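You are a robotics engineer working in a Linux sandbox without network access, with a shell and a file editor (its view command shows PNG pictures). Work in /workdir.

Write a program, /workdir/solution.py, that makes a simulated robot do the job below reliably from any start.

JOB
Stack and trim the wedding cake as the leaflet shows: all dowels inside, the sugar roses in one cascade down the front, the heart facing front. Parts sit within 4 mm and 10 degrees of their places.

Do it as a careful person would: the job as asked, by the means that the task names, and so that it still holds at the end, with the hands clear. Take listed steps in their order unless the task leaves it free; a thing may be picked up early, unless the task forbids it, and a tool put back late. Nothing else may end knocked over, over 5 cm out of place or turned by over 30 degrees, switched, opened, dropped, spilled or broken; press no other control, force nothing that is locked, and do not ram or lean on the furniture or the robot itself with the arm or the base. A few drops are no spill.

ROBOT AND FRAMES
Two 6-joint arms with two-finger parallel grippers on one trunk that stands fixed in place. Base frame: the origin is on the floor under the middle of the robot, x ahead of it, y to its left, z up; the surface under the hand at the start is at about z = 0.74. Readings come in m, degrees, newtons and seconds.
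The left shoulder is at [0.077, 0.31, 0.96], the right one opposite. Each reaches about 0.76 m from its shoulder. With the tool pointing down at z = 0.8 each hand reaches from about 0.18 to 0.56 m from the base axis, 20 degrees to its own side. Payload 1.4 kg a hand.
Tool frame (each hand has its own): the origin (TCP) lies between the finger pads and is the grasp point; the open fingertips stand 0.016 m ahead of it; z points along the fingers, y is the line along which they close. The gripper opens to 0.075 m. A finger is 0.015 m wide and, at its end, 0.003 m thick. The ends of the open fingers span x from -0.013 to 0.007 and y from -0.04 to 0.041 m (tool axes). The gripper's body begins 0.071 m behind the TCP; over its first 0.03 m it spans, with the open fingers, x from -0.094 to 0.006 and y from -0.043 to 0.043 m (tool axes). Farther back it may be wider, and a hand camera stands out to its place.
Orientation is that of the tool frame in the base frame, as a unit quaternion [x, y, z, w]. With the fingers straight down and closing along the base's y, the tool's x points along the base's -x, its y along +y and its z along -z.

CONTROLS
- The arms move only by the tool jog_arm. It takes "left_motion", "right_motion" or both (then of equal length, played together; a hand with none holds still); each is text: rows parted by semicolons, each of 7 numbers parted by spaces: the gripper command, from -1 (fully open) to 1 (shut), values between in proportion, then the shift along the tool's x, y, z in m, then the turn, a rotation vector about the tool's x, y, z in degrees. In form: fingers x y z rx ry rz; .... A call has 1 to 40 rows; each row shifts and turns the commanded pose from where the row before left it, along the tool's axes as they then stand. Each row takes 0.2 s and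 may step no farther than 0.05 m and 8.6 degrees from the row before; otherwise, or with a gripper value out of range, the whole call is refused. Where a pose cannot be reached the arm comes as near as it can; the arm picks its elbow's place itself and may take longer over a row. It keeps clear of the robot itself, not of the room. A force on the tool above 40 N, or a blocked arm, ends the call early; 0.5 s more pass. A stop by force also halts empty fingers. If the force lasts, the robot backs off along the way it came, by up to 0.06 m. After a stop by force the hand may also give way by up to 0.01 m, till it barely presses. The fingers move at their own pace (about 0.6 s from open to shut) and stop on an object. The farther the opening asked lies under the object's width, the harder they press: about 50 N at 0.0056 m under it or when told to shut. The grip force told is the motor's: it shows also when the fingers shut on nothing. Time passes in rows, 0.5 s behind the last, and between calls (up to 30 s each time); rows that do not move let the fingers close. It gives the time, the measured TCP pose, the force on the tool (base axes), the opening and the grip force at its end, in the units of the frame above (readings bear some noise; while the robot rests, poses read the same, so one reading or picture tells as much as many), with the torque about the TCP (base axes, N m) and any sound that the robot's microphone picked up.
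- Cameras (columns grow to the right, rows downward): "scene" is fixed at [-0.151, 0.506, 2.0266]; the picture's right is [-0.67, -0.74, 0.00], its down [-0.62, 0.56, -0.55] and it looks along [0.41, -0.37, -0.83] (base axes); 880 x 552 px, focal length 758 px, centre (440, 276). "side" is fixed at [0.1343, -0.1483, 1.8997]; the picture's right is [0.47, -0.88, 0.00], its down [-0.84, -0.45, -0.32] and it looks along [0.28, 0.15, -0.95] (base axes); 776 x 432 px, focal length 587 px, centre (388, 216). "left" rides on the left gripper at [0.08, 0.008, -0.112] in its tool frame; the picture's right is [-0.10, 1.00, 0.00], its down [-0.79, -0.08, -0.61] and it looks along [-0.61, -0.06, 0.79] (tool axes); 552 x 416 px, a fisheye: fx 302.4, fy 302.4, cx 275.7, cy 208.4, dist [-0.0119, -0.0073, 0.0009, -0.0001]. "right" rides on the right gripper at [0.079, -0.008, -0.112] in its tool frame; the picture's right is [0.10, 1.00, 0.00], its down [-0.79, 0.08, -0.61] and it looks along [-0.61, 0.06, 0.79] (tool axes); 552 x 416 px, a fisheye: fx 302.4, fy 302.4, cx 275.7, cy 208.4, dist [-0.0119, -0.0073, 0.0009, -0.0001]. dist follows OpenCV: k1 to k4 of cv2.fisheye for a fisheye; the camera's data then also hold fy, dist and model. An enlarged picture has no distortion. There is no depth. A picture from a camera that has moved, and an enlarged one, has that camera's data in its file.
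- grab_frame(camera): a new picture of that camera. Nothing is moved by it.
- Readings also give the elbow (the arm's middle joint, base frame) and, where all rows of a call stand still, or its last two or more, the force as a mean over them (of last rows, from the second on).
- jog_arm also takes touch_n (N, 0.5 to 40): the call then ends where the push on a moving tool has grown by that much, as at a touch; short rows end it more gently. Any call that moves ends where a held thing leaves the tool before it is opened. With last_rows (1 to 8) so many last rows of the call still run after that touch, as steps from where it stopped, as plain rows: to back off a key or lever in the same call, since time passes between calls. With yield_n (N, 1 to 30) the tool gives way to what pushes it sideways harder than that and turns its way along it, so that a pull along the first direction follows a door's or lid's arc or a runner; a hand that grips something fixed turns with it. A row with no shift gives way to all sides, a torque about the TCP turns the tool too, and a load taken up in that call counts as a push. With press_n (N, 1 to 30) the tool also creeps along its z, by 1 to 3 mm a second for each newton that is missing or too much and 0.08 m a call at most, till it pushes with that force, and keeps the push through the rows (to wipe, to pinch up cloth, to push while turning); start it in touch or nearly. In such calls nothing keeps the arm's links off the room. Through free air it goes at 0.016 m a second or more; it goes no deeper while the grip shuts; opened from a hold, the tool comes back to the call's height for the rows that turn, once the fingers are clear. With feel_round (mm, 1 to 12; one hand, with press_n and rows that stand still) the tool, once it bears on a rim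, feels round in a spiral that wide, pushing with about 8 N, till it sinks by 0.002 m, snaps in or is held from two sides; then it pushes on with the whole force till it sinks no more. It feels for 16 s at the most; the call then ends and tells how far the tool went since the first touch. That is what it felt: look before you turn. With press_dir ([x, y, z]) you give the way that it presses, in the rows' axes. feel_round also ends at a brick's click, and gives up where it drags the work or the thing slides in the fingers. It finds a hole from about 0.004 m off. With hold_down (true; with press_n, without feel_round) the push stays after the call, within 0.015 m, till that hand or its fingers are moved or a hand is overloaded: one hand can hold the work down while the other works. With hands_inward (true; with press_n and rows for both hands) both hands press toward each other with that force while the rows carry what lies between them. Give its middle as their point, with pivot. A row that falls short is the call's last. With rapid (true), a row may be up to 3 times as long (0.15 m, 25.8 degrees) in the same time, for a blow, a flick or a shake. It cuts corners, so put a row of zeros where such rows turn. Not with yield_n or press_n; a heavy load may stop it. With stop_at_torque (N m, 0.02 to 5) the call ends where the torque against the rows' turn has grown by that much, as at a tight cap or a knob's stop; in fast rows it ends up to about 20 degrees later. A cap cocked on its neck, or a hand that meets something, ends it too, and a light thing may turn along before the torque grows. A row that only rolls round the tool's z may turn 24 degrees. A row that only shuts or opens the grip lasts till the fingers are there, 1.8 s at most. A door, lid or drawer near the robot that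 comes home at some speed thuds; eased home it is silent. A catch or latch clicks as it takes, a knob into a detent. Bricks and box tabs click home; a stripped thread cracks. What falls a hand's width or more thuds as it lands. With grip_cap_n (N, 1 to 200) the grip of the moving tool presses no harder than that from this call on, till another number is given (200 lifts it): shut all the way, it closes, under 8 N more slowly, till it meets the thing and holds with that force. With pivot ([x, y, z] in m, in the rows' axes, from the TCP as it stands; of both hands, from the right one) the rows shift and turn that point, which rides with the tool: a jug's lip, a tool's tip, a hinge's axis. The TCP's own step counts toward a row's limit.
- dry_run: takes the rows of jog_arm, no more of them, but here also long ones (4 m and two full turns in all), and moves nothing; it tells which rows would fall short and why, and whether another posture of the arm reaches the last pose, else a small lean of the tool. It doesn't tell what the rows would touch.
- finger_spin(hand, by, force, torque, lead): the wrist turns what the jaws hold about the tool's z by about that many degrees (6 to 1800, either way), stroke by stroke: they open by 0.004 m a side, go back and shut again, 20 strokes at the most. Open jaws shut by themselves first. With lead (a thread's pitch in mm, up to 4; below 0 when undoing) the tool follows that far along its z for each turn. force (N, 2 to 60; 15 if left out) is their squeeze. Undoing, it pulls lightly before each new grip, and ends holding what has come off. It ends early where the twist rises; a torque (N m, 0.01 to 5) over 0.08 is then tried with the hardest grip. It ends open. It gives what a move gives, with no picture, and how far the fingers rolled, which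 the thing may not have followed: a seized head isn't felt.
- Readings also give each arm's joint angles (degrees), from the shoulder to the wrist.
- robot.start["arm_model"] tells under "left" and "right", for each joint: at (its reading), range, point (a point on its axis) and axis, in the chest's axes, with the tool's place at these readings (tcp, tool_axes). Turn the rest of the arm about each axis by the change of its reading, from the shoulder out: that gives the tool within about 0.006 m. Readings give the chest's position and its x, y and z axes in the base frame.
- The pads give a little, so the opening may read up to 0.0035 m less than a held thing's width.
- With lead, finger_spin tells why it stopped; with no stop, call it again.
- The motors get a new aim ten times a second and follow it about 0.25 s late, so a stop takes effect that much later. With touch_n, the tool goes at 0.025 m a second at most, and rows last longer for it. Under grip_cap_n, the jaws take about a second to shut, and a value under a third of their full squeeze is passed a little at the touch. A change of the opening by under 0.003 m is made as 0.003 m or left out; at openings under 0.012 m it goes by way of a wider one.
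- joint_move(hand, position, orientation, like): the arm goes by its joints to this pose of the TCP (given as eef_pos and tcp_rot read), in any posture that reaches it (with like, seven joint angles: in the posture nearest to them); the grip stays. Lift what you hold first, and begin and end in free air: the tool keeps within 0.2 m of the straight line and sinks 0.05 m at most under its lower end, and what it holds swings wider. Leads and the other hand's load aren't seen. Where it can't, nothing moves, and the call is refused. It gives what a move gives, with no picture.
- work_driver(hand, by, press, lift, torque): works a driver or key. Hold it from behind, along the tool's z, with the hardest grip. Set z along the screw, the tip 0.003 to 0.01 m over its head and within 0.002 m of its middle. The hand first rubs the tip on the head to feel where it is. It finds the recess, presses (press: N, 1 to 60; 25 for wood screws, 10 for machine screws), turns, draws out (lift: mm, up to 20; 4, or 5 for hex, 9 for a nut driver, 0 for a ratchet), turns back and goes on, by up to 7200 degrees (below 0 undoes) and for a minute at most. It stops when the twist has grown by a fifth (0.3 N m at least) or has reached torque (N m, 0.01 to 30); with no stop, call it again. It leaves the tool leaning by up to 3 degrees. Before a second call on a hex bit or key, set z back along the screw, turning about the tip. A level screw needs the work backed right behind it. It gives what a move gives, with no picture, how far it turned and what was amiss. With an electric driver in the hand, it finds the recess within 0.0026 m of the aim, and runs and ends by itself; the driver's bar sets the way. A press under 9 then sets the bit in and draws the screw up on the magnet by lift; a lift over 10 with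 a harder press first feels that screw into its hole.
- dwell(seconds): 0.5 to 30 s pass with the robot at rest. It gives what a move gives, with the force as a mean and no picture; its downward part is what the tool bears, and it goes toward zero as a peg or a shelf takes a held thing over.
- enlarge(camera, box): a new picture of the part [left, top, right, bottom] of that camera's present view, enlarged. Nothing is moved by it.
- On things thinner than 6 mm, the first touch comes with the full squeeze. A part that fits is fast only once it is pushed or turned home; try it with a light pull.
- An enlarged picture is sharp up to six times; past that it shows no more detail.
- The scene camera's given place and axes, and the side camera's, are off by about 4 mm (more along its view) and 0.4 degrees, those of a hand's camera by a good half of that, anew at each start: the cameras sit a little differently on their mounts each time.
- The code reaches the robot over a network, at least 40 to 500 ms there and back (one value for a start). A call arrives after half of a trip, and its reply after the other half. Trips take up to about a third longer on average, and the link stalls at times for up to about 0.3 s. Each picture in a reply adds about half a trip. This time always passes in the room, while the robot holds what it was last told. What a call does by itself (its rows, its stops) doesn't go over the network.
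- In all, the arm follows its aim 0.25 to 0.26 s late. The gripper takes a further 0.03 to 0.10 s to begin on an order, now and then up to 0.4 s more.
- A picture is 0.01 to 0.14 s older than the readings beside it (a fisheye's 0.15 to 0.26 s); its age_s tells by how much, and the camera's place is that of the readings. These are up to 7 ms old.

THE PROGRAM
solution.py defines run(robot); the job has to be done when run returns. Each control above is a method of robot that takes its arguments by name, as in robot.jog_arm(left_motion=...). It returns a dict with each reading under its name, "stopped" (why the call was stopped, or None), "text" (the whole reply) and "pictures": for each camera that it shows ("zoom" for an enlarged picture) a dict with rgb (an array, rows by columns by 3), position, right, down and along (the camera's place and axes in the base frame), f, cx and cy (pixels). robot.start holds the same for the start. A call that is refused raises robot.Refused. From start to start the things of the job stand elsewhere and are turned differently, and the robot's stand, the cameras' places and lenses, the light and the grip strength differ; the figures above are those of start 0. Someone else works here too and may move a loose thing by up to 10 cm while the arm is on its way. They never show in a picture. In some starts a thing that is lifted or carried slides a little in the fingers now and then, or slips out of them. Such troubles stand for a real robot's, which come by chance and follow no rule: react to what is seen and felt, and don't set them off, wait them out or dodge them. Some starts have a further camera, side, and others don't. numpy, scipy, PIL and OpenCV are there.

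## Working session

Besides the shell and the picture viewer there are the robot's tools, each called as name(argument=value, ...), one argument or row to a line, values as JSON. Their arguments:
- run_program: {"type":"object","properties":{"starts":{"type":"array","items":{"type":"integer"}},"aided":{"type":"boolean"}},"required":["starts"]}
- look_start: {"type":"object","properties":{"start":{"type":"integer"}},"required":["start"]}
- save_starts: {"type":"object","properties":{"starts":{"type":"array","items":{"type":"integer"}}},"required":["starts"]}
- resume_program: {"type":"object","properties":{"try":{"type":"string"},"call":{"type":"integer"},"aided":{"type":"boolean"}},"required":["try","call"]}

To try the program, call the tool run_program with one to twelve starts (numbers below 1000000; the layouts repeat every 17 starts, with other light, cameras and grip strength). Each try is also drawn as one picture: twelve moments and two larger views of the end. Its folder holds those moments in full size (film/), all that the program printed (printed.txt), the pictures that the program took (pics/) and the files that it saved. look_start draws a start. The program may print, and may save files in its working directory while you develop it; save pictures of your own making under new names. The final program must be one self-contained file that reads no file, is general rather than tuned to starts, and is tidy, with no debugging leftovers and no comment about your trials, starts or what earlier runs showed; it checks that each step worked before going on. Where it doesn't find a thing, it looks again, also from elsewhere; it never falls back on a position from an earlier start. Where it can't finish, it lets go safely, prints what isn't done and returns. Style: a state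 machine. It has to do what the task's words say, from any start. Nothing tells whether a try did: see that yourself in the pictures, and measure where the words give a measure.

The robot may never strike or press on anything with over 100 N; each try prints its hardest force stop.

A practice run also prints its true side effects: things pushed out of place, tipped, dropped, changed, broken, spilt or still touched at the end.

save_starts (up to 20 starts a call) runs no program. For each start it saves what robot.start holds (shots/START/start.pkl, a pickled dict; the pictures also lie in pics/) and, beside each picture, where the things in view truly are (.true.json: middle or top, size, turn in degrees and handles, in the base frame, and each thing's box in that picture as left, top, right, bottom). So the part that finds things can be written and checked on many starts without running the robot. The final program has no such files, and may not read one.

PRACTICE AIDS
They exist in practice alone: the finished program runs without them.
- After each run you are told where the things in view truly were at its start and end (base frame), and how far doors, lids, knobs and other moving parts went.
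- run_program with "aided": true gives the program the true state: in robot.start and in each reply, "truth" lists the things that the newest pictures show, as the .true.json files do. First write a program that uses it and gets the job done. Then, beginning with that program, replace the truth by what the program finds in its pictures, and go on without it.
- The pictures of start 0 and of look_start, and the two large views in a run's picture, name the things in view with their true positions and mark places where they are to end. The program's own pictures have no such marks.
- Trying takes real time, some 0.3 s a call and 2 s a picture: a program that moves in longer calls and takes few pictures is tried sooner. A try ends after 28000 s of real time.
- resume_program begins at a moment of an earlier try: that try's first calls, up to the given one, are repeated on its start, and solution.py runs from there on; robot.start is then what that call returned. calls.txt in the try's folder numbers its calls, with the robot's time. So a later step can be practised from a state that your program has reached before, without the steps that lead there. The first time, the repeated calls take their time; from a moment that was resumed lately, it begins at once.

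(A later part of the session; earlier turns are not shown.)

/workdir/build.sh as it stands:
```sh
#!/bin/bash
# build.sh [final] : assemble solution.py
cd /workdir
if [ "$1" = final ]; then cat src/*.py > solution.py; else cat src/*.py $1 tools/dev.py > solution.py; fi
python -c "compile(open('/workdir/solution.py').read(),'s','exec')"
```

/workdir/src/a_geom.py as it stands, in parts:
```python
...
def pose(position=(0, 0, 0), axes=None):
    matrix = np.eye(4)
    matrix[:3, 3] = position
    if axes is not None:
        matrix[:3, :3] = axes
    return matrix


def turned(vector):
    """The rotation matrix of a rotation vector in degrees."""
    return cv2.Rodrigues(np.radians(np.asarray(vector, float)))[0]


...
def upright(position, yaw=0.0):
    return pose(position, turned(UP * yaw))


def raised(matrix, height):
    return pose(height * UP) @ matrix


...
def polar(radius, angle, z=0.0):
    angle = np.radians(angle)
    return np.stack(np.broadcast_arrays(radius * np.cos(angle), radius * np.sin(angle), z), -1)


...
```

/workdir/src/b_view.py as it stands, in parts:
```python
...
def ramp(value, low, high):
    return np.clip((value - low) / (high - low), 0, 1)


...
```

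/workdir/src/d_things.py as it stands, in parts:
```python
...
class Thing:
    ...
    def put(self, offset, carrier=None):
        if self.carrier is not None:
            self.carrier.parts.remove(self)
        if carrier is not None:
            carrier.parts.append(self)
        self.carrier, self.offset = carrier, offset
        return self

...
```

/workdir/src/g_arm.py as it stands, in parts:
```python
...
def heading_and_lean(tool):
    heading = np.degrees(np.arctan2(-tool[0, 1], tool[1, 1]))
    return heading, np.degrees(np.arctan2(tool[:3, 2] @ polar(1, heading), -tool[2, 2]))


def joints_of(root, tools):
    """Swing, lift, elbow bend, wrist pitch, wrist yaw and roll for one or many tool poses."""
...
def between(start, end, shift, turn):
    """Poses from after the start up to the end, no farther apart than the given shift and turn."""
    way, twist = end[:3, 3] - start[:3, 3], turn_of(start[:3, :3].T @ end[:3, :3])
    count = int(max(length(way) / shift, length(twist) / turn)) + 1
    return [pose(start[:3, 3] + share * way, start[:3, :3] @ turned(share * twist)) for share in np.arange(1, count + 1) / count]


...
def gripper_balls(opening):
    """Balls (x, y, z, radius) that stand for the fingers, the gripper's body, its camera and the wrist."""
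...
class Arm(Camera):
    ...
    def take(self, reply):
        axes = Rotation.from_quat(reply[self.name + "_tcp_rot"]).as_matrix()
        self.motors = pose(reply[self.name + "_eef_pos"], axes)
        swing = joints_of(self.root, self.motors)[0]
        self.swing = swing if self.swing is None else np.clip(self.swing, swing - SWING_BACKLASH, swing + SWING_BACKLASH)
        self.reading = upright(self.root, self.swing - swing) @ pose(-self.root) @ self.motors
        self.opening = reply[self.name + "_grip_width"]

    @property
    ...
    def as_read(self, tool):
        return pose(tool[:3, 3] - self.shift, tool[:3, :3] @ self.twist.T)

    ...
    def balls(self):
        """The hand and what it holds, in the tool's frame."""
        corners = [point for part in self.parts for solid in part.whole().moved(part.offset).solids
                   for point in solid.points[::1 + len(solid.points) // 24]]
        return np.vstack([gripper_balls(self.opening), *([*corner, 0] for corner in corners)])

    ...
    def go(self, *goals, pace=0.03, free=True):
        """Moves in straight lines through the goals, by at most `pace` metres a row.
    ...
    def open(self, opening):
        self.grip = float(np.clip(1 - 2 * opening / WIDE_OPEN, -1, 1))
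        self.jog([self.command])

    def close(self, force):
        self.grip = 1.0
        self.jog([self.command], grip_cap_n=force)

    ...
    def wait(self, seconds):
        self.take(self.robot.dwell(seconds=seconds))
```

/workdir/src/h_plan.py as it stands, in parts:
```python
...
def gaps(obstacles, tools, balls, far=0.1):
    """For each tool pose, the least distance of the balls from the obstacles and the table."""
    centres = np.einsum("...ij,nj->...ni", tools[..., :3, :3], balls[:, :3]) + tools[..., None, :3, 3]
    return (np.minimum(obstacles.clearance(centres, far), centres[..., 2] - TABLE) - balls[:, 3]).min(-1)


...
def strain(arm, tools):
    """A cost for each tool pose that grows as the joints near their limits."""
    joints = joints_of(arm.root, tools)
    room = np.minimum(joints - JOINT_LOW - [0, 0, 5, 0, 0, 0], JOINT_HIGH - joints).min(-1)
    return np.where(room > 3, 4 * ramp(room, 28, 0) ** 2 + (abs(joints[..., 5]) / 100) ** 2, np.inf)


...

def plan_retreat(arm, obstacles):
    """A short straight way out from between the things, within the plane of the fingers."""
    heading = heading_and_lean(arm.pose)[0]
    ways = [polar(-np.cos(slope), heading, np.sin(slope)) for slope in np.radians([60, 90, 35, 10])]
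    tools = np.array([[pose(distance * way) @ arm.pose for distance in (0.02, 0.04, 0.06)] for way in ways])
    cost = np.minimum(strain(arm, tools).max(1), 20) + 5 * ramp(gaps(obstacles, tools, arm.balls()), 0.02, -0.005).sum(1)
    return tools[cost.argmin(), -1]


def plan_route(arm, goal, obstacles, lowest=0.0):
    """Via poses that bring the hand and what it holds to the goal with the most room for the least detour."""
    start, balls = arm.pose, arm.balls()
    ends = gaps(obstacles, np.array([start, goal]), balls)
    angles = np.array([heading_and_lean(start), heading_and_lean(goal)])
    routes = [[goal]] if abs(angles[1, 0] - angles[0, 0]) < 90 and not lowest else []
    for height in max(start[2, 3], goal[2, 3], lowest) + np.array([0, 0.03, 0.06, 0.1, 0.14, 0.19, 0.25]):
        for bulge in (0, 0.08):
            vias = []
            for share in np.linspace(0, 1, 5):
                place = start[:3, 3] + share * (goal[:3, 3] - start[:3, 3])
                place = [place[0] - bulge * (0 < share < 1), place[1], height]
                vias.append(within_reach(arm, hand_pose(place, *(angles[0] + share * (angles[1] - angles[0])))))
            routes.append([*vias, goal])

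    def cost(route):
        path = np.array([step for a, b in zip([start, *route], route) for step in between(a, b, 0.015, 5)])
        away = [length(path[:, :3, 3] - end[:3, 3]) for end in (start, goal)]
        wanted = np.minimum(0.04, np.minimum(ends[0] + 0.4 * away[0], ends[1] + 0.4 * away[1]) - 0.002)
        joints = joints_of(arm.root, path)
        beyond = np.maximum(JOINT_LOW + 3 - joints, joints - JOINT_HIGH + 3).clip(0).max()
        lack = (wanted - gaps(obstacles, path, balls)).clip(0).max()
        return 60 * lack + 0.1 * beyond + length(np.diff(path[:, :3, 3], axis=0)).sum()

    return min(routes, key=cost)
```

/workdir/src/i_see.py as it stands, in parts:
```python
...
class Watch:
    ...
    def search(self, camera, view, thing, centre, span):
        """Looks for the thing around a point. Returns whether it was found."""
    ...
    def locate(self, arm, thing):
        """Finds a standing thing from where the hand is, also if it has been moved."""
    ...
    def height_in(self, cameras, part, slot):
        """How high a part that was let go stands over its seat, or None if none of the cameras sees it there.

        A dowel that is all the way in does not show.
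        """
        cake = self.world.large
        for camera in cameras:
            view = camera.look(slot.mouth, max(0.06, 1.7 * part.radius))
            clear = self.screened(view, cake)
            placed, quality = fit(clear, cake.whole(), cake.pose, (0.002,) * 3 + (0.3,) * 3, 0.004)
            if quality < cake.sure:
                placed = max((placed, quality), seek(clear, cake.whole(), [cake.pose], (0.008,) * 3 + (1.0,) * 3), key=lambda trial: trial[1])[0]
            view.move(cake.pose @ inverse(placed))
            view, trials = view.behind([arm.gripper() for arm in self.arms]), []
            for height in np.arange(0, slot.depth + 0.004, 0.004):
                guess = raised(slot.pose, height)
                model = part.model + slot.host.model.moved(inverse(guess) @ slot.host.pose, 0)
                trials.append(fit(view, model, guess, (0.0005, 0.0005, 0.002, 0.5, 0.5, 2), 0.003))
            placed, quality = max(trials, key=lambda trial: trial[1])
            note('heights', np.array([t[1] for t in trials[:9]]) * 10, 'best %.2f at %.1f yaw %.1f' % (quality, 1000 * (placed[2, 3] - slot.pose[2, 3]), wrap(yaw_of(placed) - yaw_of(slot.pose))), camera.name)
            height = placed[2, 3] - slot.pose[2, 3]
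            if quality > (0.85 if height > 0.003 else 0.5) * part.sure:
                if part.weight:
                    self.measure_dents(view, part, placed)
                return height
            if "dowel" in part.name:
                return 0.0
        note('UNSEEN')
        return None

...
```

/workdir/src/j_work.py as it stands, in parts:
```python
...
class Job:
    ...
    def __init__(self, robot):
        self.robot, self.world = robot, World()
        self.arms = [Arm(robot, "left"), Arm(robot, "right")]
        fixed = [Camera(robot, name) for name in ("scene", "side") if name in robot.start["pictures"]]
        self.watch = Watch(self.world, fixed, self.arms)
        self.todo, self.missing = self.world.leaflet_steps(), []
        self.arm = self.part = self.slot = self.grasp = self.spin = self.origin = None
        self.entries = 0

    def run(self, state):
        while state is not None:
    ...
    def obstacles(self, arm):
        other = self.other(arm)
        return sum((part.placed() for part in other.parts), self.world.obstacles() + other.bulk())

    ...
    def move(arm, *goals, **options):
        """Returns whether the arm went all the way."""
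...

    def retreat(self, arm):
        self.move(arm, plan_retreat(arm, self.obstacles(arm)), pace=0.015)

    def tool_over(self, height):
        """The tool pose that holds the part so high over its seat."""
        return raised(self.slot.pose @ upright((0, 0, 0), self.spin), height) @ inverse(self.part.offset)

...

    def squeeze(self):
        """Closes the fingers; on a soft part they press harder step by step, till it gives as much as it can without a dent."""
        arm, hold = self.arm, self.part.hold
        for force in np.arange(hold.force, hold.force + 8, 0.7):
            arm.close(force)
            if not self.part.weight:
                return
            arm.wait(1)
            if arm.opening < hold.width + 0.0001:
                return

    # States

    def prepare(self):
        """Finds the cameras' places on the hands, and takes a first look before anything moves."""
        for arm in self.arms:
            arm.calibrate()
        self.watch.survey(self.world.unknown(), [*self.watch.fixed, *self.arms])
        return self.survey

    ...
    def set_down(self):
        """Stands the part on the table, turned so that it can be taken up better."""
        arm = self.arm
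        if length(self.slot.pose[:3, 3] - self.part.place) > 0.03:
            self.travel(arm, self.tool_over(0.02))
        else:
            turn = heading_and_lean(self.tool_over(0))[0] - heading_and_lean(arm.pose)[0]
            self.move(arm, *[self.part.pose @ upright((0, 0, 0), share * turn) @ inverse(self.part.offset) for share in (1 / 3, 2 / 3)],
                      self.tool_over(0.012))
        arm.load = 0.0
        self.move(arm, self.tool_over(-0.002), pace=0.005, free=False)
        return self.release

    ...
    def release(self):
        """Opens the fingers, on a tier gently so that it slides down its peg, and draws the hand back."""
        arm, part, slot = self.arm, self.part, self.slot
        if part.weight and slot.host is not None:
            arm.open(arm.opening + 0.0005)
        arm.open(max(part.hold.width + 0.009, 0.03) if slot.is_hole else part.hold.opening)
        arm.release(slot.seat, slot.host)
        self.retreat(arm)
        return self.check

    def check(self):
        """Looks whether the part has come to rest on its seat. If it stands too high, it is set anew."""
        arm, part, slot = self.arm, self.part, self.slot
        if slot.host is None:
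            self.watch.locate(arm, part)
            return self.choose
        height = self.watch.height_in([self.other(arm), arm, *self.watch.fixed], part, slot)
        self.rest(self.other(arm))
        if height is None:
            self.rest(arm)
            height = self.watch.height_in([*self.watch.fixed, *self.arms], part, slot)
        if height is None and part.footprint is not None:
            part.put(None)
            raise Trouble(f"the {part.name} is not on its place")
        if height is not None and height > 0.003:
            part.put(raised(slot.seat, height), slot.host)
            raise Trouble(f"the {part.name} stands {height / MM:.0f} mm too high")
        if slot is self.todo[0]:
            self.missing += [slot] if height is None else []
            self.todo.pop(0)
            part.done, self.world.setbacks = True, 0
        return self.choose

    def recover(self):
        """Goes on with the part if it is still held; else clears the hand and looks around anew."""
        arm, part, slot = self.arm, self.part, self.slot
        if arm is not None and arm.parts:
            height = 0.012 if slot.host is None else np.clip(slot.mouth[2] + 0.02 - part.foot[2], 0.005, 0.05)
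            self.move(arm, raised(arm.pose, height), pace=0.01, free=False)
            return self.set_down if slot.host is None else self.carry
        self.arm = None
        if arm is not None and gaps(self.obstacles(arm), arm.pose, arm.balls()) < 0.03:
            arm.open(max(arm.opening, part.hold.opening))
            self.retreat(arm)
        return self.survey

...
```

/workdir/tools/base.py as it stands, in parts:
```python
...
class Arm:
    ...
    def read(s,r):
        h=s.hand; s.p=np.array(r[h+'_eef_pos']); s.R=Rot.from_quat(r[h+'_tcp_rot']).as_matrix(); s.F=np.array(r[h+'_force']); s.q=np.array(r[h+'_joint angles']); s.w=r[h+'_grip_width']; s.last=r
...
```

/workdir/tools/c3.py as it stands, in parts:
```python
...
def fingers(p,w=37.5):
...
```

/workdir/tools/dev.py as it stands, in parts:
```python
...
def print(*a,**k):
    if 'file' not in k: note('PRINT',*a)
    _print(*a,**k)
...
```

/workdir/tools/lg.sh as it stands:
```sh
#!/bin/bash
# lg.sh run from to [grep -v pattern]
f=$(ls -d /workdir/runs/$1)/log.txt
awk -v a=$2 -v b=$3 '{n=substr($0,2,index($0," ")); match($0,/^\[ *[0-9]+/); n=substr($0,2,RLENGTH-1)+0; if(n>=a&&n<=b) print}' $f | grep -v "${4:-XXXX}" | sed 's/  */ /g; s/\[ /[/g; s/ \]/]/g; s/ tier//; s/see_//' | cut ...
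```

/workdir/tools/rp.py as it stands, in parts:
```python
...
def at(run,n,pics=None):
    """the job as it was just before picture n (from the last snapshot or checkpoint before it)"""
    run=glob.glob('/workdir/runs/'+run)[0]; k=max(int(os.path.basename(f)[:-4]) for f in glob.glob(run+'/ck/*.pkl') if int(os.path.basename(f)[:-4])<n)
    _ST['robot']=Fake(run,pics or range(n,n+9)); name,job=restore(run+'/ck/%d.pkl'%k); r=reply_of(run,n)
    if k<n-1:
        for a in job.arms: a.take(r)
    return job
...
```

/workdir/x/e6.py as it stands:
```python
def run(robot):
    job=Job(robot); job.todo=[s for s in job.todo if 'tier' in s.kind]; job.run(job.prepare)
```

View /workdir/runs/042_start116/film.png

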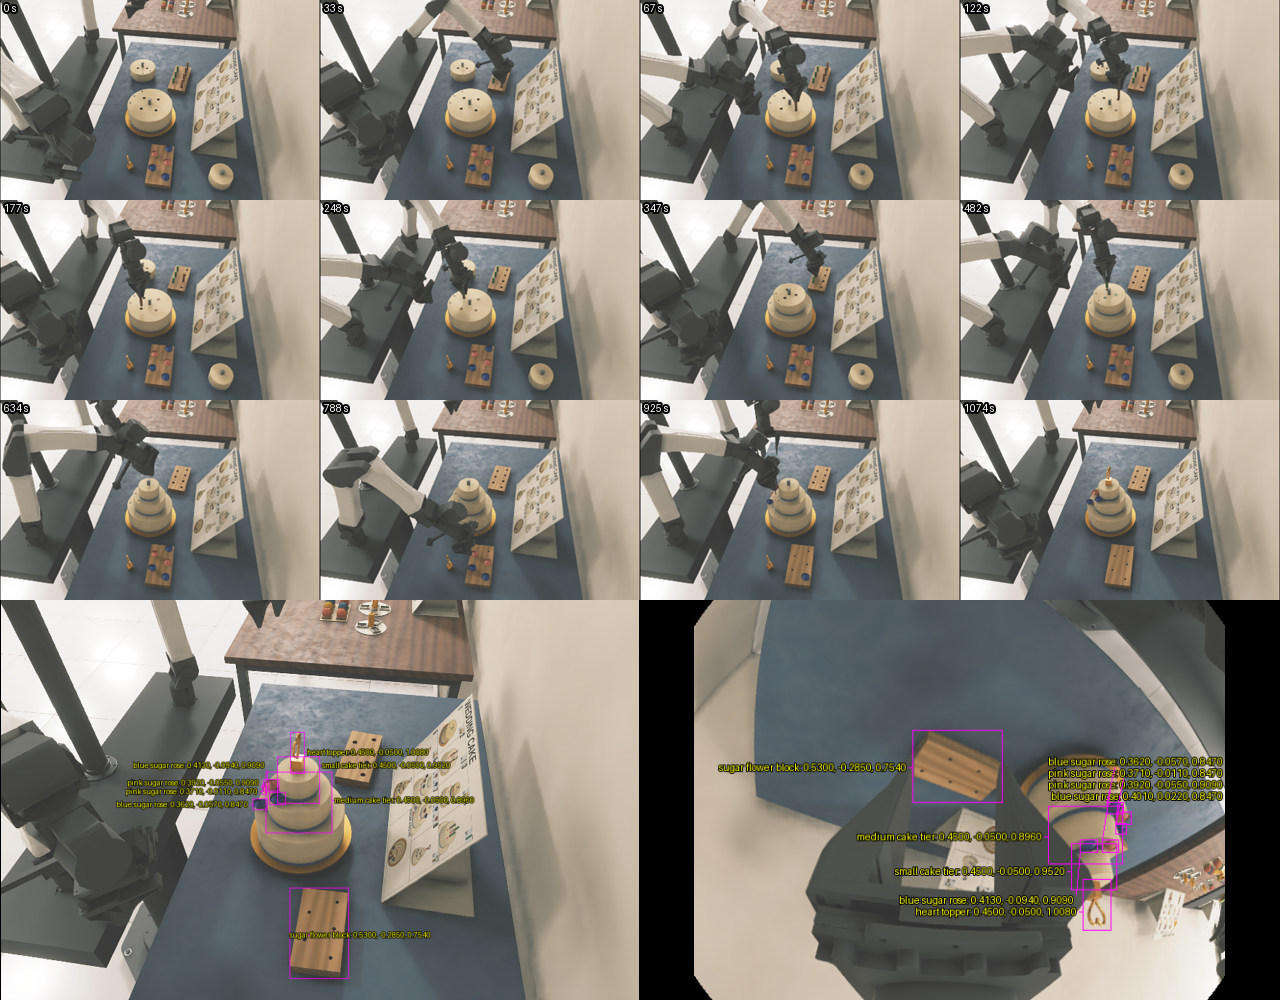

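```bash
cd /workdir && W=150 tools/lg.sh 042_start119 178 216 "register|grasp miss"; W=150 tools/lg.sh 042_start115 170 200 "register|grasp miss"
```

```text
[178 272] close left w 16.3 6.6
[180 275] close left w 14.8 2.8
[182 278] close left w 14.8 2.8
[184 281] close left w 14.8 3.8
[186 284] close left w 14.4 7.7
[188 287] close left w 14.1 6.4
[190 290] close left w 14.1 6.0
[192 293] close left w 14.1 6.2
[194 296] close left w 13.7 7.7
[196 300] go left 1 [380.6 204.4 832.3] [44.9 28.3] err [-1.7 -0. 1.4] 0.6 w 13.3 F [-0.3 0.8 -6.7]
[196 300] ===== set_down
[197 305] go left 3 [383.6 210.4 832.3] [-60.3 28.3] err [-5.6 0.7 -2.1] 1.1 w 13.3
[198 307] go left 1 [383.6 210.4 818.3] [-60.3 28.3] err [-7.8 2. 0.6] 1.9 w 13.7 F [-1.2 0.8 4.9]
[198 307] ===== release
[200 312] go left 1 [351.7 255.5 853.7] [-60. 27.1] err [5.5 0.5 2.9] 1.5 w 33.4
[200 312] ===== check
[201 312] locate left medium q 0.87 [0. -0.1 -0.1] [0.4 0.4 5.6] at [382.6 213.7 802.] 72.0 corr [-1.9 -5.9 7.4] [-2.8 -1.1 -0.8]
[201 312] ===== choose
[201 312] plan medium True left 0.4 [27. 36.] 0
[201 312] ===== approach
[202 318] go left 6 [312.6 213.7 877.] [27. 36.] err [0.4 -0.2 -0.6] 0.7 w 33.4
[203 318] locate left medium q 0.93 [-0. -0. 0.] [0.1 0. 0.1] at [385.7 220.1 802.] 73.1 corr [0.8 -8.9 6.4] [1.4 -2.5 -3.7]
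[203 318] ===== grip
[205 323] go left 6 [385.7 220.1 847.] [28.1 36.] err [0.3 -1.1 2.1] 0.3 w 33.4
[206 323] register left medium q 0.95 [-1.3 -2.3 -0.] [-0.3 0.1 -0.1]
[207 326] go left 1 [385.7 220.1 829.] [28.1 36.] err [-0.6 0.5 -0.7] 0.3 w 33.4
[208 326] register left medium q 0.94 [-0.5 -0.2 0.3] [0.2 -0.1 -0.]
[208 326] grasp miss [-3.7 0.8 -4.7]
[209 328] go left 1 [385.7 220.1 822.] [28.1 36.] err [0.1 0.7 -0.2] 0.1 w 33.4
[210 328] register left medium q 0.92 [-0.2 0.2 0.1] [-0. -0. -0.]
[210 328] grasp miss [-0.2 0.3 0.5]
[211 331] close left w 15.6 4.0
[213 334] close left w 15.2 2.2
[215 338] close left w 14.8 3.3
[170 234] go right 1 [264.2 156. 822.] [134.6 24.] err [-0.1 -0.2 -1.2] 0.1 w 34.1
[171 234] register right medium q 0.97 [0. 0.2 -0.1] [0. 0. 0.]
[171 234] grasp miss [0.6 0.3 0.9]
[172 237] close right w 16.3 6.0
[174 239] close right w 15.0 2.2
[176 242] close right w 15.0 2.6
[178 244] close right w 15.0 3.2
[180 247] close right w 14.8 4.4
[182 250] close right w 14.4 4.7
[184 252] close right w 13.7 8.0
[186 256] go right 1 [263.7 155.8 832.1] [134.8 23.9] err [0.3 -0.4 -1.6] 0.4 w 13.4 F [0.2 -2.5 -7.]
[186 256] ===== set_down
[187 262] go right 3 [270.4 153.9 832.1] [15.2 23.9] err [-2.3 0.8 2.1] 0.5 w 13.4
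[188 264] go right 1 [270.4 153.9 818.1] [15.2 23.9] err [-0.8 -2.7 2.1] 0.8 w 14.0 F [0.2 0.5 3.4]
[188 264] ===== release
[190 267] go right 1 [225.6 139.1 853.] [15. 24.3] err [0. -3.9 -6.9] 1.2 w 33.9
[190 267] ===== check
[191 267] locate right medium q 0.75 [-0. -0. 0.] [0.1 0. 0.1] at [275.8 148.4 802.] 61.0 corr [1.2 -16.7 -2.7] [2.1 1.1 1.5]
[191 267] ===== choose
[191 267] plan medium True right 0.3 [106. 24.] 0
[191 267] ===== approach
[192 273] go right 6 [275.8 128.4 877.] [106. 24.] err [0.4 2.9 2.7] 0.8 w 33.9
[193 273] locate right medium q 0.88 [-0. 0. -0.] [0. -0. -0.] at [270.7 150.8 802.] 61.0 corr [-2.1 -18.3 -4.9] [-0.6 1.6 2.8]
[193 273] ===== grip
[195 277] go right 1 [270.7 150.8 847.] [106. 24.] err [2. 2.9 2.] 0.5 w 33.9
[196 277] register right medium q 0.87 [-0.5 0. 0.8] [0. 0. 0.1]
[197 279] go right 1 [270.7 150.8 829.] [106. 24.] err [-0.4 -0.1 1.5] 0.4 w 33.9
[198 279] register right medium q 0.84 [-0.6 0.4 0.3] [0.3 0. 0.]
[198 279] grasp miss [-3.1 -0.1 -7.6]
[199 280] go right 1 [270.7 150.8 822.] [106. 24.] err [0.2 0. 0.9] 0.1 w 33.9
[200 280] register right medium q 0.85 [0.1 -0.4 0.1] [0. 0. 0.]
[200 280] grasp miss [-0.7 -0.2 -0.6]
```

```bash
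cd /workdir && W=150 tools/lg.sh 042_start116 472 500 "register|grasp miss"
```

```text
[473 688] together q [89 90 84 86] sq [100. 100.] off [-6.2 -1. 45.5] lean 40.8 H [-0.1 0.1 0.]
[473 688] miss [0.5 -0.7 1.9] tilt 0.9 yaw -0.5
[473 688] ===== enter
[474 690] go right 1 [391.9 21.7 887.5] [-39.5 40.3] err [-0.4 -0.2 -5.2] 0.5 w 29.0 F [0. 1.4 0.9]
[476 690] together q [83 91 73 73] sq [100. 100.] off [-6.3 -1. 45.6] lean 40.6 H [-0. 0. -0.1]
[476 690] miss [-0.3 -0.6 -13.3] tilt 0.5 yaw -0.6
[476 690] ===== seat
[477 693] go right 1 [392.1 22.1 877.6] [-39.7 40.2] err [-0.6 -0.2 -5.7] 0.7 w 29.0 F [-1.1 -2.6 1.2]
[477 693] ===== release
[478 694] PRINT In step 'release': the right arm cannot reach so far.
[478 694] ===== recover
[480 698] go right 1 [368.1 41.1 923.4] [-39.6 40.1] err [12.5 16.4 -2.7] 4.4 w 44.0
[480 698] ===== survey
[481 703] go left 6 [270. 440. 1040.] [-25. 15.] err [-1. 1.4 -0.7] 0.4 w 75.0
[482 709] go right 6 [270. -440. 1040.] [25. 15.] err [-0.8 2.4 -3.5] 0.6 w 44.0
[482 709] ===== choose
[482 709] plan blue rose True left 3.6 [-39.7 44.] -20
[482 709] ===== approach
[483 715] go left 1 [378. 36.2 911.] [-39.7 44.] err [1.5 -0.3 -1.9] 0.3 w 75.0
[484 715] locate left large q 0.95 [9.8 -2.1 7.] [0.3 -2.8 1.7] at [446.3 -54.5 850.] 0.3 corr [-4.9 -1.9 -0.5] [1.6 0.2 4.8]
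[484 715] ===== grip
[486 720] go left 1 [392.1 22.1 894.] [-39.7 44.] err [-0.4 -0.4 0.7] 0.2 w 44.0
[487 720] register left large q 0.93 [0. -0.4 0.3] [-0.1 -0. 0.]
[488 722] go left 1 [392.1 22.1 876.] [-39.7 44.] err [-0.3 -0.7 2.3] 0.7 w 44.0
[489 722] register left large q 0.92 [-0.1 0. -0.2] [0. -0. 0.1]
[489 722] grasp miss [-6.8 -0.5 -6.6]
[490 724] go left 1 [392.1 22.1 869.] [-39.7 44.] err [-1.3 1.8 -1.4] 0.3 w 44.0
[491 724] register left large q 0.90 [-0.2 0.3 0.3] [-0.1 0. 0.1]
[491 724] grasp miss [2.2 0.6 -0.1]
[492 726] go left 1 [392.1 22.1 869.] [-39.7 44.] err [-1.4 1.3 -2.3] 0.4 w 44.0
[493 726] register left large q 0.85 [0.1 -0.4 -0.] [0.2 -0.1 -0.]
[493 726] grasp miss [3.3 0.4 0.2]
[494 728] go left 1 [392.1 22.1 869.] [-39.7 44.] err [-0.5 0.6 -0.6] 0.3 w 44.0
[495 728] register left large q 0.87 [-0.1 -0.1 -0.] [-0.1 0. 0.]
[495 728] grasp miss [0.9 0.3 -0.1]
[496 730] close left w 29.1 6.1
[497 733] go left 1 [391.7 22.5 898.4] [-39.6 43.7] err [1.4 -0.9 1.] 0.3 w 29.1 F [-0.4 0.3 -2.6]
[497 733] ===== carry
[498 735] go left 1 [379.3 38.1 919.4] [-59.6 43.7] err [3.4 0.8 -0.1] 0.7 w 29.1
[499 735] locate left large q 0.97 [-0.8 1.8 -1.4] [0.4 0.3 -0.5] at [446.3 -54.5 850.] 0.3 corr [-4.7 -3. -0.3] [1.4 -0.3 4.6]
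[500 737] post [0.4 0.8 0.8 1.] [30. 45.]
```

```bash
cd /workdir && cat > /tmp/t1.py <<'EOF'
exec(open('/workdir/tools/rp.py').read())
job=at('042_start116',478); arm=job.arm
print(joints_of(arm.root,arm.pose),joints_of(arm.root,arm.reading),heading_and_lean(arm.pose))
heading = heading_and_lean(arm.pose)[0]
for s in (120,105,90,60,35,10):
    way=polar(-np.cos(np.radians(s)), heading, np.sin(np.radians(s)))
    T=np.array([pose(d*way)@arm.pose for d in (.02,.04,.06)])
    print(s,joints_of(arm.root,arm.as_read(T[-1])),gaps(job.obstacles(arm),T,gripper_balls(.038))*1000)
EOF
python /tmp/t1.py; W=150 tools/lg.sh 042_start116 441 470 "register|grasp miss|together|miss"
```

```text
[ 53.3  48.8  48.7  86.3 -40.   93.8] [ 53.3  50.1  46.1  87.2 -39.4  94.4] (np.float64(-39.637026621197), np.float64(40.14720763351763))
120 [ 49.7  48.3  37.3  94.7 -39.5  89.7] [ -4.3 -13.3  -3.7]
105 [ 51.4  49.2  34.3  98.2 -39.5  92. ] [ 0.5 -4.1  3.1]
90 [ 53.3  50.3  31.9 101.1 -39.4  94.4] [ 5.7  6.3 14.6]
60 [ 57.   52.5  29.8 104.  -39.1  99.1] [15.7 25.8 36.3]
35 [ 59.3  53.8  31.6 102.8 -38.8 102. ] [18.2 35.  38.6]
10 [ 60.5  54.5  35.7  98.9 -38.6 103.5] [12.  26.4 43. ]
[441 638] heights [5.3 5.3 1.4 1.3 1.1 0.8 1. 0.8 0.8] best 0.53 at 0.4 yaw -0.7 left
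[441 638] dents [97.1 100.2] [98.7 98.9] q 0.85
[442 643] go left 1 [270. 440. 1040.] [-25. 15.] err [3.5 -1.7 1.5] 0.2 w 75.0
[442 643] ===== choose
[442 643] plan blue rose True right 4.7 [11.1 40.] -50
[442 643] ===== approach
[443 651] go right 6 [549.9 -231.9 839.] [11.1 40.] err [1.4 -1.4 -2.4] 0.4 w 34.2
[444 651] locate right flower block q 0.83 [0. -0. 0.] [0. 0. 0.] at [529.5 -292.8 768.] 1.7 corr [-3.8 -7.9 -1.7] [0.1 0.4 -0.7]
[444 651] ===== grip
[446 654] go right 1 [548.8 -233.2 822.] [11.7 40.] err [-0.1 1. 0.] 0.4 w 44.2
[447 654] register right flower block q 0.85 [-0.4 -0.2 -0.1] [0.1 -0.1 0.1]
[448 656] go right 1 [548.8 -233.2 804.] [11.7 40.] err [2.7 0.8 1.5] 0.2 w 44.2
[449 656] register right flower block q 0.89 [-0.4 0.1 0.1] [-0. -0.1 -0.1]
[449 656] grasp miss [-7.8 0.1 -4.5]
[450 658] go right 1 [548.8 -233.2 797.] [11.7 40.] err [-0.8 -0.5 0.7] 0.3 w 44.2
[451 658] register right flower block q 0.87 [-0. -0. -0.2] [-0.1 -0.1 -0.1]
[451 658] grasp miss [0. -0.3 -1.4]
[452 661] close right w 29.0 13.2
[453 663] go right 1 [548.6 -234.3 828.2] [12.1 40.3] err [2.5 0.2 0.8] 0.3 w 29.0 F [0.8 1.6 -2.9]
[453 663] ===== carry
[454 670] go right 6 [351.8 22.4 921.2] [-39.4 40.3] err [0.6 -0.6 0.1] 0.2 w 29.0
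[455 670] locate right large q 0.95 [-0.7 -1.8 -4.1] [0.9 0.8 -0.1] at [446.3 -54.5 850.] 0.3 corr [-3.5 -4.8 0.1] [0. -0.6 -1.]
[456 671] post [5.5 6.1 6.2 6.7] [-90. 45.]
[458 676] go left 1 [386.8 240.4 980.2] [-90. 45.] err [-3.3 0.9 0.9] 0.5 w 75.0
[459 676] locate left large q 0.86 [-15.9 1.8 -16.] [1.8 1.8 -1.4] at [446.3 -54.5 850.] 0.3 corr [-0.7 -5.8 2.9] [-1. -1.9 4.8]
[461 676] orbit right -0.0
[461 676] orbit left 0.0
[461 676] together q [88 92 74 83] sq [100. 100.] off [-6.3 -1.2 45.7] lean 40.3 H [-0. -0. 0.]
[461 676] miss [-39.2 1.5 26.5] tilt 1.0 yaw 0.2
[462 680] go right 1 [391.7 22.3 907.7] [-39.4 40.3] err [2.3 5.5 4.6] 1.6 w 29.0
[464 680] orbit right 0.1
[464 680] orbit left 0.3
[464 680] together q [89 91 82 90] sq [100. 100.] off [-6.4 -1.1 45.6] lean 40.8 H [0. 0. -0.3]
[464 680] miss [3.2 5.6 16.4] tilt 1.6 yaw -0.2
[464 680] ===== align
[465 682] go right 1 [391.4 21.2 899.7] [-39.6 40.2] err [-2.9 -2.6 -3.5] 0.9 w 29.0
[467 682] together q [90 91 82 90] sq [100. 100.] off [-6.3 -1.1 45.6] lean 40.8 H [0.1 -0.1 0.2]
[467 682] miss [-3.1 -3.3 0.2] tilt 0.9 yaw -0.2
[468 685] go right 1 [391.8 21.7 899.6] [-39.4 40.3] err [-0.7 -0.5 4.9] 0.0 w 29.0
[470 685] together q [90 89 83 90] sq [100. 100.] off [-6.1 -1. 45.5] lean 40.6 H [0.2 -0.1 -0.]
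[470 685] miss [-0.2 0.4 9.5] tilt 1.2 yaw -0.3
```

```bash
cd /workdir && python - <<'EOF'
import sys; sys.path.insert(0,'tools'); from ed import *
between('src/h_plan.py','def plan_retreat(','def plan_route(','''def plan_retreat(arm, obstacles):
    """A short straight way out from between the things, within the plane of the fingers."""
    heading = heading_and_lean(arm.pose)[0]
    ways = [(polar(-np.cos(slope), heading, np.sin(slope)), lean) for lean in (0, 10, -10) for slope in np.radians([60, 90, 35, 10])]
    tools = np.array([[pose(0.06 * share * way) @ arm.pose @ pose(axes=turned([0, -share * lean, 0])) for share in (1 / 3, 2 / 3, 1)]
                      for way, lean in ways])
    cost = np.minimum(strain(arm, tools[:, -1]), 20) + 5 * ramp(gaps(obstacles, tools, arm.balls()), 0.02, -0.005).sum(1)
    return tools[np.argmin(cost + [abs(lean) / 10 for _, lean in ways]), -1]


''')
sub('src/g_arm.py','''        self.opening = reply[self.name + "_grip_width"]
''','''        self.opening, self.squeeze = reply[self.name + "_grip_width"], reply[self.name + "_finger_force"]
''')
between('src/j_work.py','    def squeeze(self):','    # States','''    def squeeze(self):
        """Closes the fingers; on a soft part they press harder step by step, till it gives as much as it can without a dent."""
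        arm, hold = self.arm, self.part.hold
        for force in np.arange(hold.force, hold.force + 8, 0.6):
            arm.close(force)
            if not self.part.weight:
                return
            arm.wait(1)
            if arm.opening < hold.width + (0.0003 if arm.squeeze > 5.2 else -0.0003):
                break
        if arm.opening < hold.width - 0.0002 and arm.squeeze > 6:
            arm.close(force - 1)    # the fingers stay where they are, but no longer follow as the cake yields

''')
sub('src/j_work.py','''        arm.load = 0.0
        self.move(arm, self.tool_over(-0.002), pace=0.005, free=False)
''','''        self.move(arm, self.tool_over(0.001), pace=0.005, free=False)
''')
sub('src/j_work.py','''        if part.weight and slot.host is not None:
            arm.open(arm.opening + 0.0005)''','''        if part.weight:
            arm.open(arm.opening + 0.0005)''')
sub('src/j_work.py','''        arm.release(slot.seat, slot.host)
        self.retreat(arm)''','''        arm.release(slot.seat @ upright((0, 0, 0), self.spin), slot.host)
        self.unchecked = True
        self.retreat(arm)''')
sub('src/j_work.py','''        arm, part, slot = self.arm, self.part, self.slot
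        if slot.host is None:
            self.watch.locate(arm, part)''','''        arm, part, slot = self.arm, self.part, self.slot
        self.unchecked = False
        if slot.host is None:
            self.watch.locate(arm, part)''')
sub('src/j_work.py',"part.put(raised(slot.seat, height), slot.host)","part.put(raised(part.offset, height), slot.host)")
sub('src/j_work.py','''        self.arm = None
        if arm is not None and gaps(self.obstacles(arm), arm.pose, arm.balls()) < 0.03:
            arm.open(max(arm.opening, part.hold.opening))
            self.retreat(arm)
        return self.survey''','''        if arm is not None and gaps(self.obstacles(arm), arm.pose, arm.balls()) < 0.03:
            arm.open(max(arm.opening, part.hold.opening))
            self.retreat(arm)
        return self.check if self.unchecked else self.survey''')
sub('src/j_work.py',"        self.entries = 0\n\n    def run","        self.entries, self.unchecked = 0, False\n\n    def run")
sub('src/i_see.py',"                guess = raised(slot.pose, height)\n","                guess = raised(part.pose, height)\n")
EOF
grep -n "self.arm = None\|def recover" -A8 src/j_work.py | head -40
```

```text
295:    def recover(self):
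296-        """Goes on with the part if it is still held; else clears the hand and looks around anew."""
297-        arm, part, slot = self.arm, self.part, self.slot
298-        if arm is not None and arm.parts:
299-            height = 0.012 if slot.host is None else np.clip(slot.mouth[2] + 0.02 - part.foot[2], 0.005, 0.05)
300-            self.move(arm, raised(arm.pose, height), pace=0.01, free=False)
301-            return self.set_down if slot.host is None else self.carry
302-        if arm is not None and gaps(self.obstacles(arm), arm.pose, arm.balls()) < 0.03:
303-            arm.open(max(arm.opening, part.hold.opening))
```

```bash
cd /workdir && python - <<'EOF'
import sys; sys.path.insert(0,'tools'); from ed import *
sub('src/j_work.py','''            arm.open(max(arm.opening, part.hold.opening))
            self.retreat(arm)
''','''            arm.open(max(arm.opening, part.hold.opening))
            arm.go(plan_retreat(arm, self.obstacles(arm)), pace=0.015)
''')
sub('src/j_work.py','''    def retreat(self, arm):
        self.move(arm, plan_retreat(arm, self.obstacles(arm)), pace=0.015)

''','')
sub('src/j_work.py','''        self.retreat(arm)
''','''        self.move(arm, plan_retreat(arm, self.obstacles(arm)), pace=0.015)
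''')
EOF
cat > tools/sq.py <<'EOF'
import glob,re,sys
for run in sorted(sum((glob.glob('/workdir/runs/'+a) for a in sys.argv[1:]),[])):
    T={int(l.split()[0]):l for l in open(run+'/texts.txt')}
    L=open(run+'/log.txt').read().split('\n'); kind=''; seq=[]; W=[]
    def flush():
        if seq: print(run[-12:].replace('start',''),kind[:3],' '.join(seq[-3:]),'| n%d'%len(seq),' '.join(W[:1]+W[1:][-4:]))
    for l in L:
        if '] plan ' in l: flush(); kind=l.split('] plan ')[1]; seq=[]; W=[]
        m=re.search(r'\[ *(\d+).*close (\w+) w ([\d.]+) ([\d.]+)',l)
        if m and 'tier' in kind:
            n=int(m.group(1)); a=m.group(2); t=T.get(n+1,'')
            w=re.search(a+r'_grip_width: ([\d.]+)',t); f=re.search(a+r'_finger_force: ([\d.]+)',t)
            seq.append('%s>%.1f/%s'%(m.group(3),1000*float(w.group(1)),f.group(1)) if w else m.group(3))
        m=re.search(r'\[ *(\d+).*  go (\w+) .* w (1[\d.]+)',l)
        if m and seq: W.append(m.group(3)+'/'+re.search(m.group(2)+r'_finger_force: ([\d.]+)',T[int(m.group(1))]).group(1))
        if 'dents' in l: W.append(re.sub(' +',' ',l.split('dents')[1]))
    flush()
EOF
./build.sh x/e6.py
```

```text
(no output)
```

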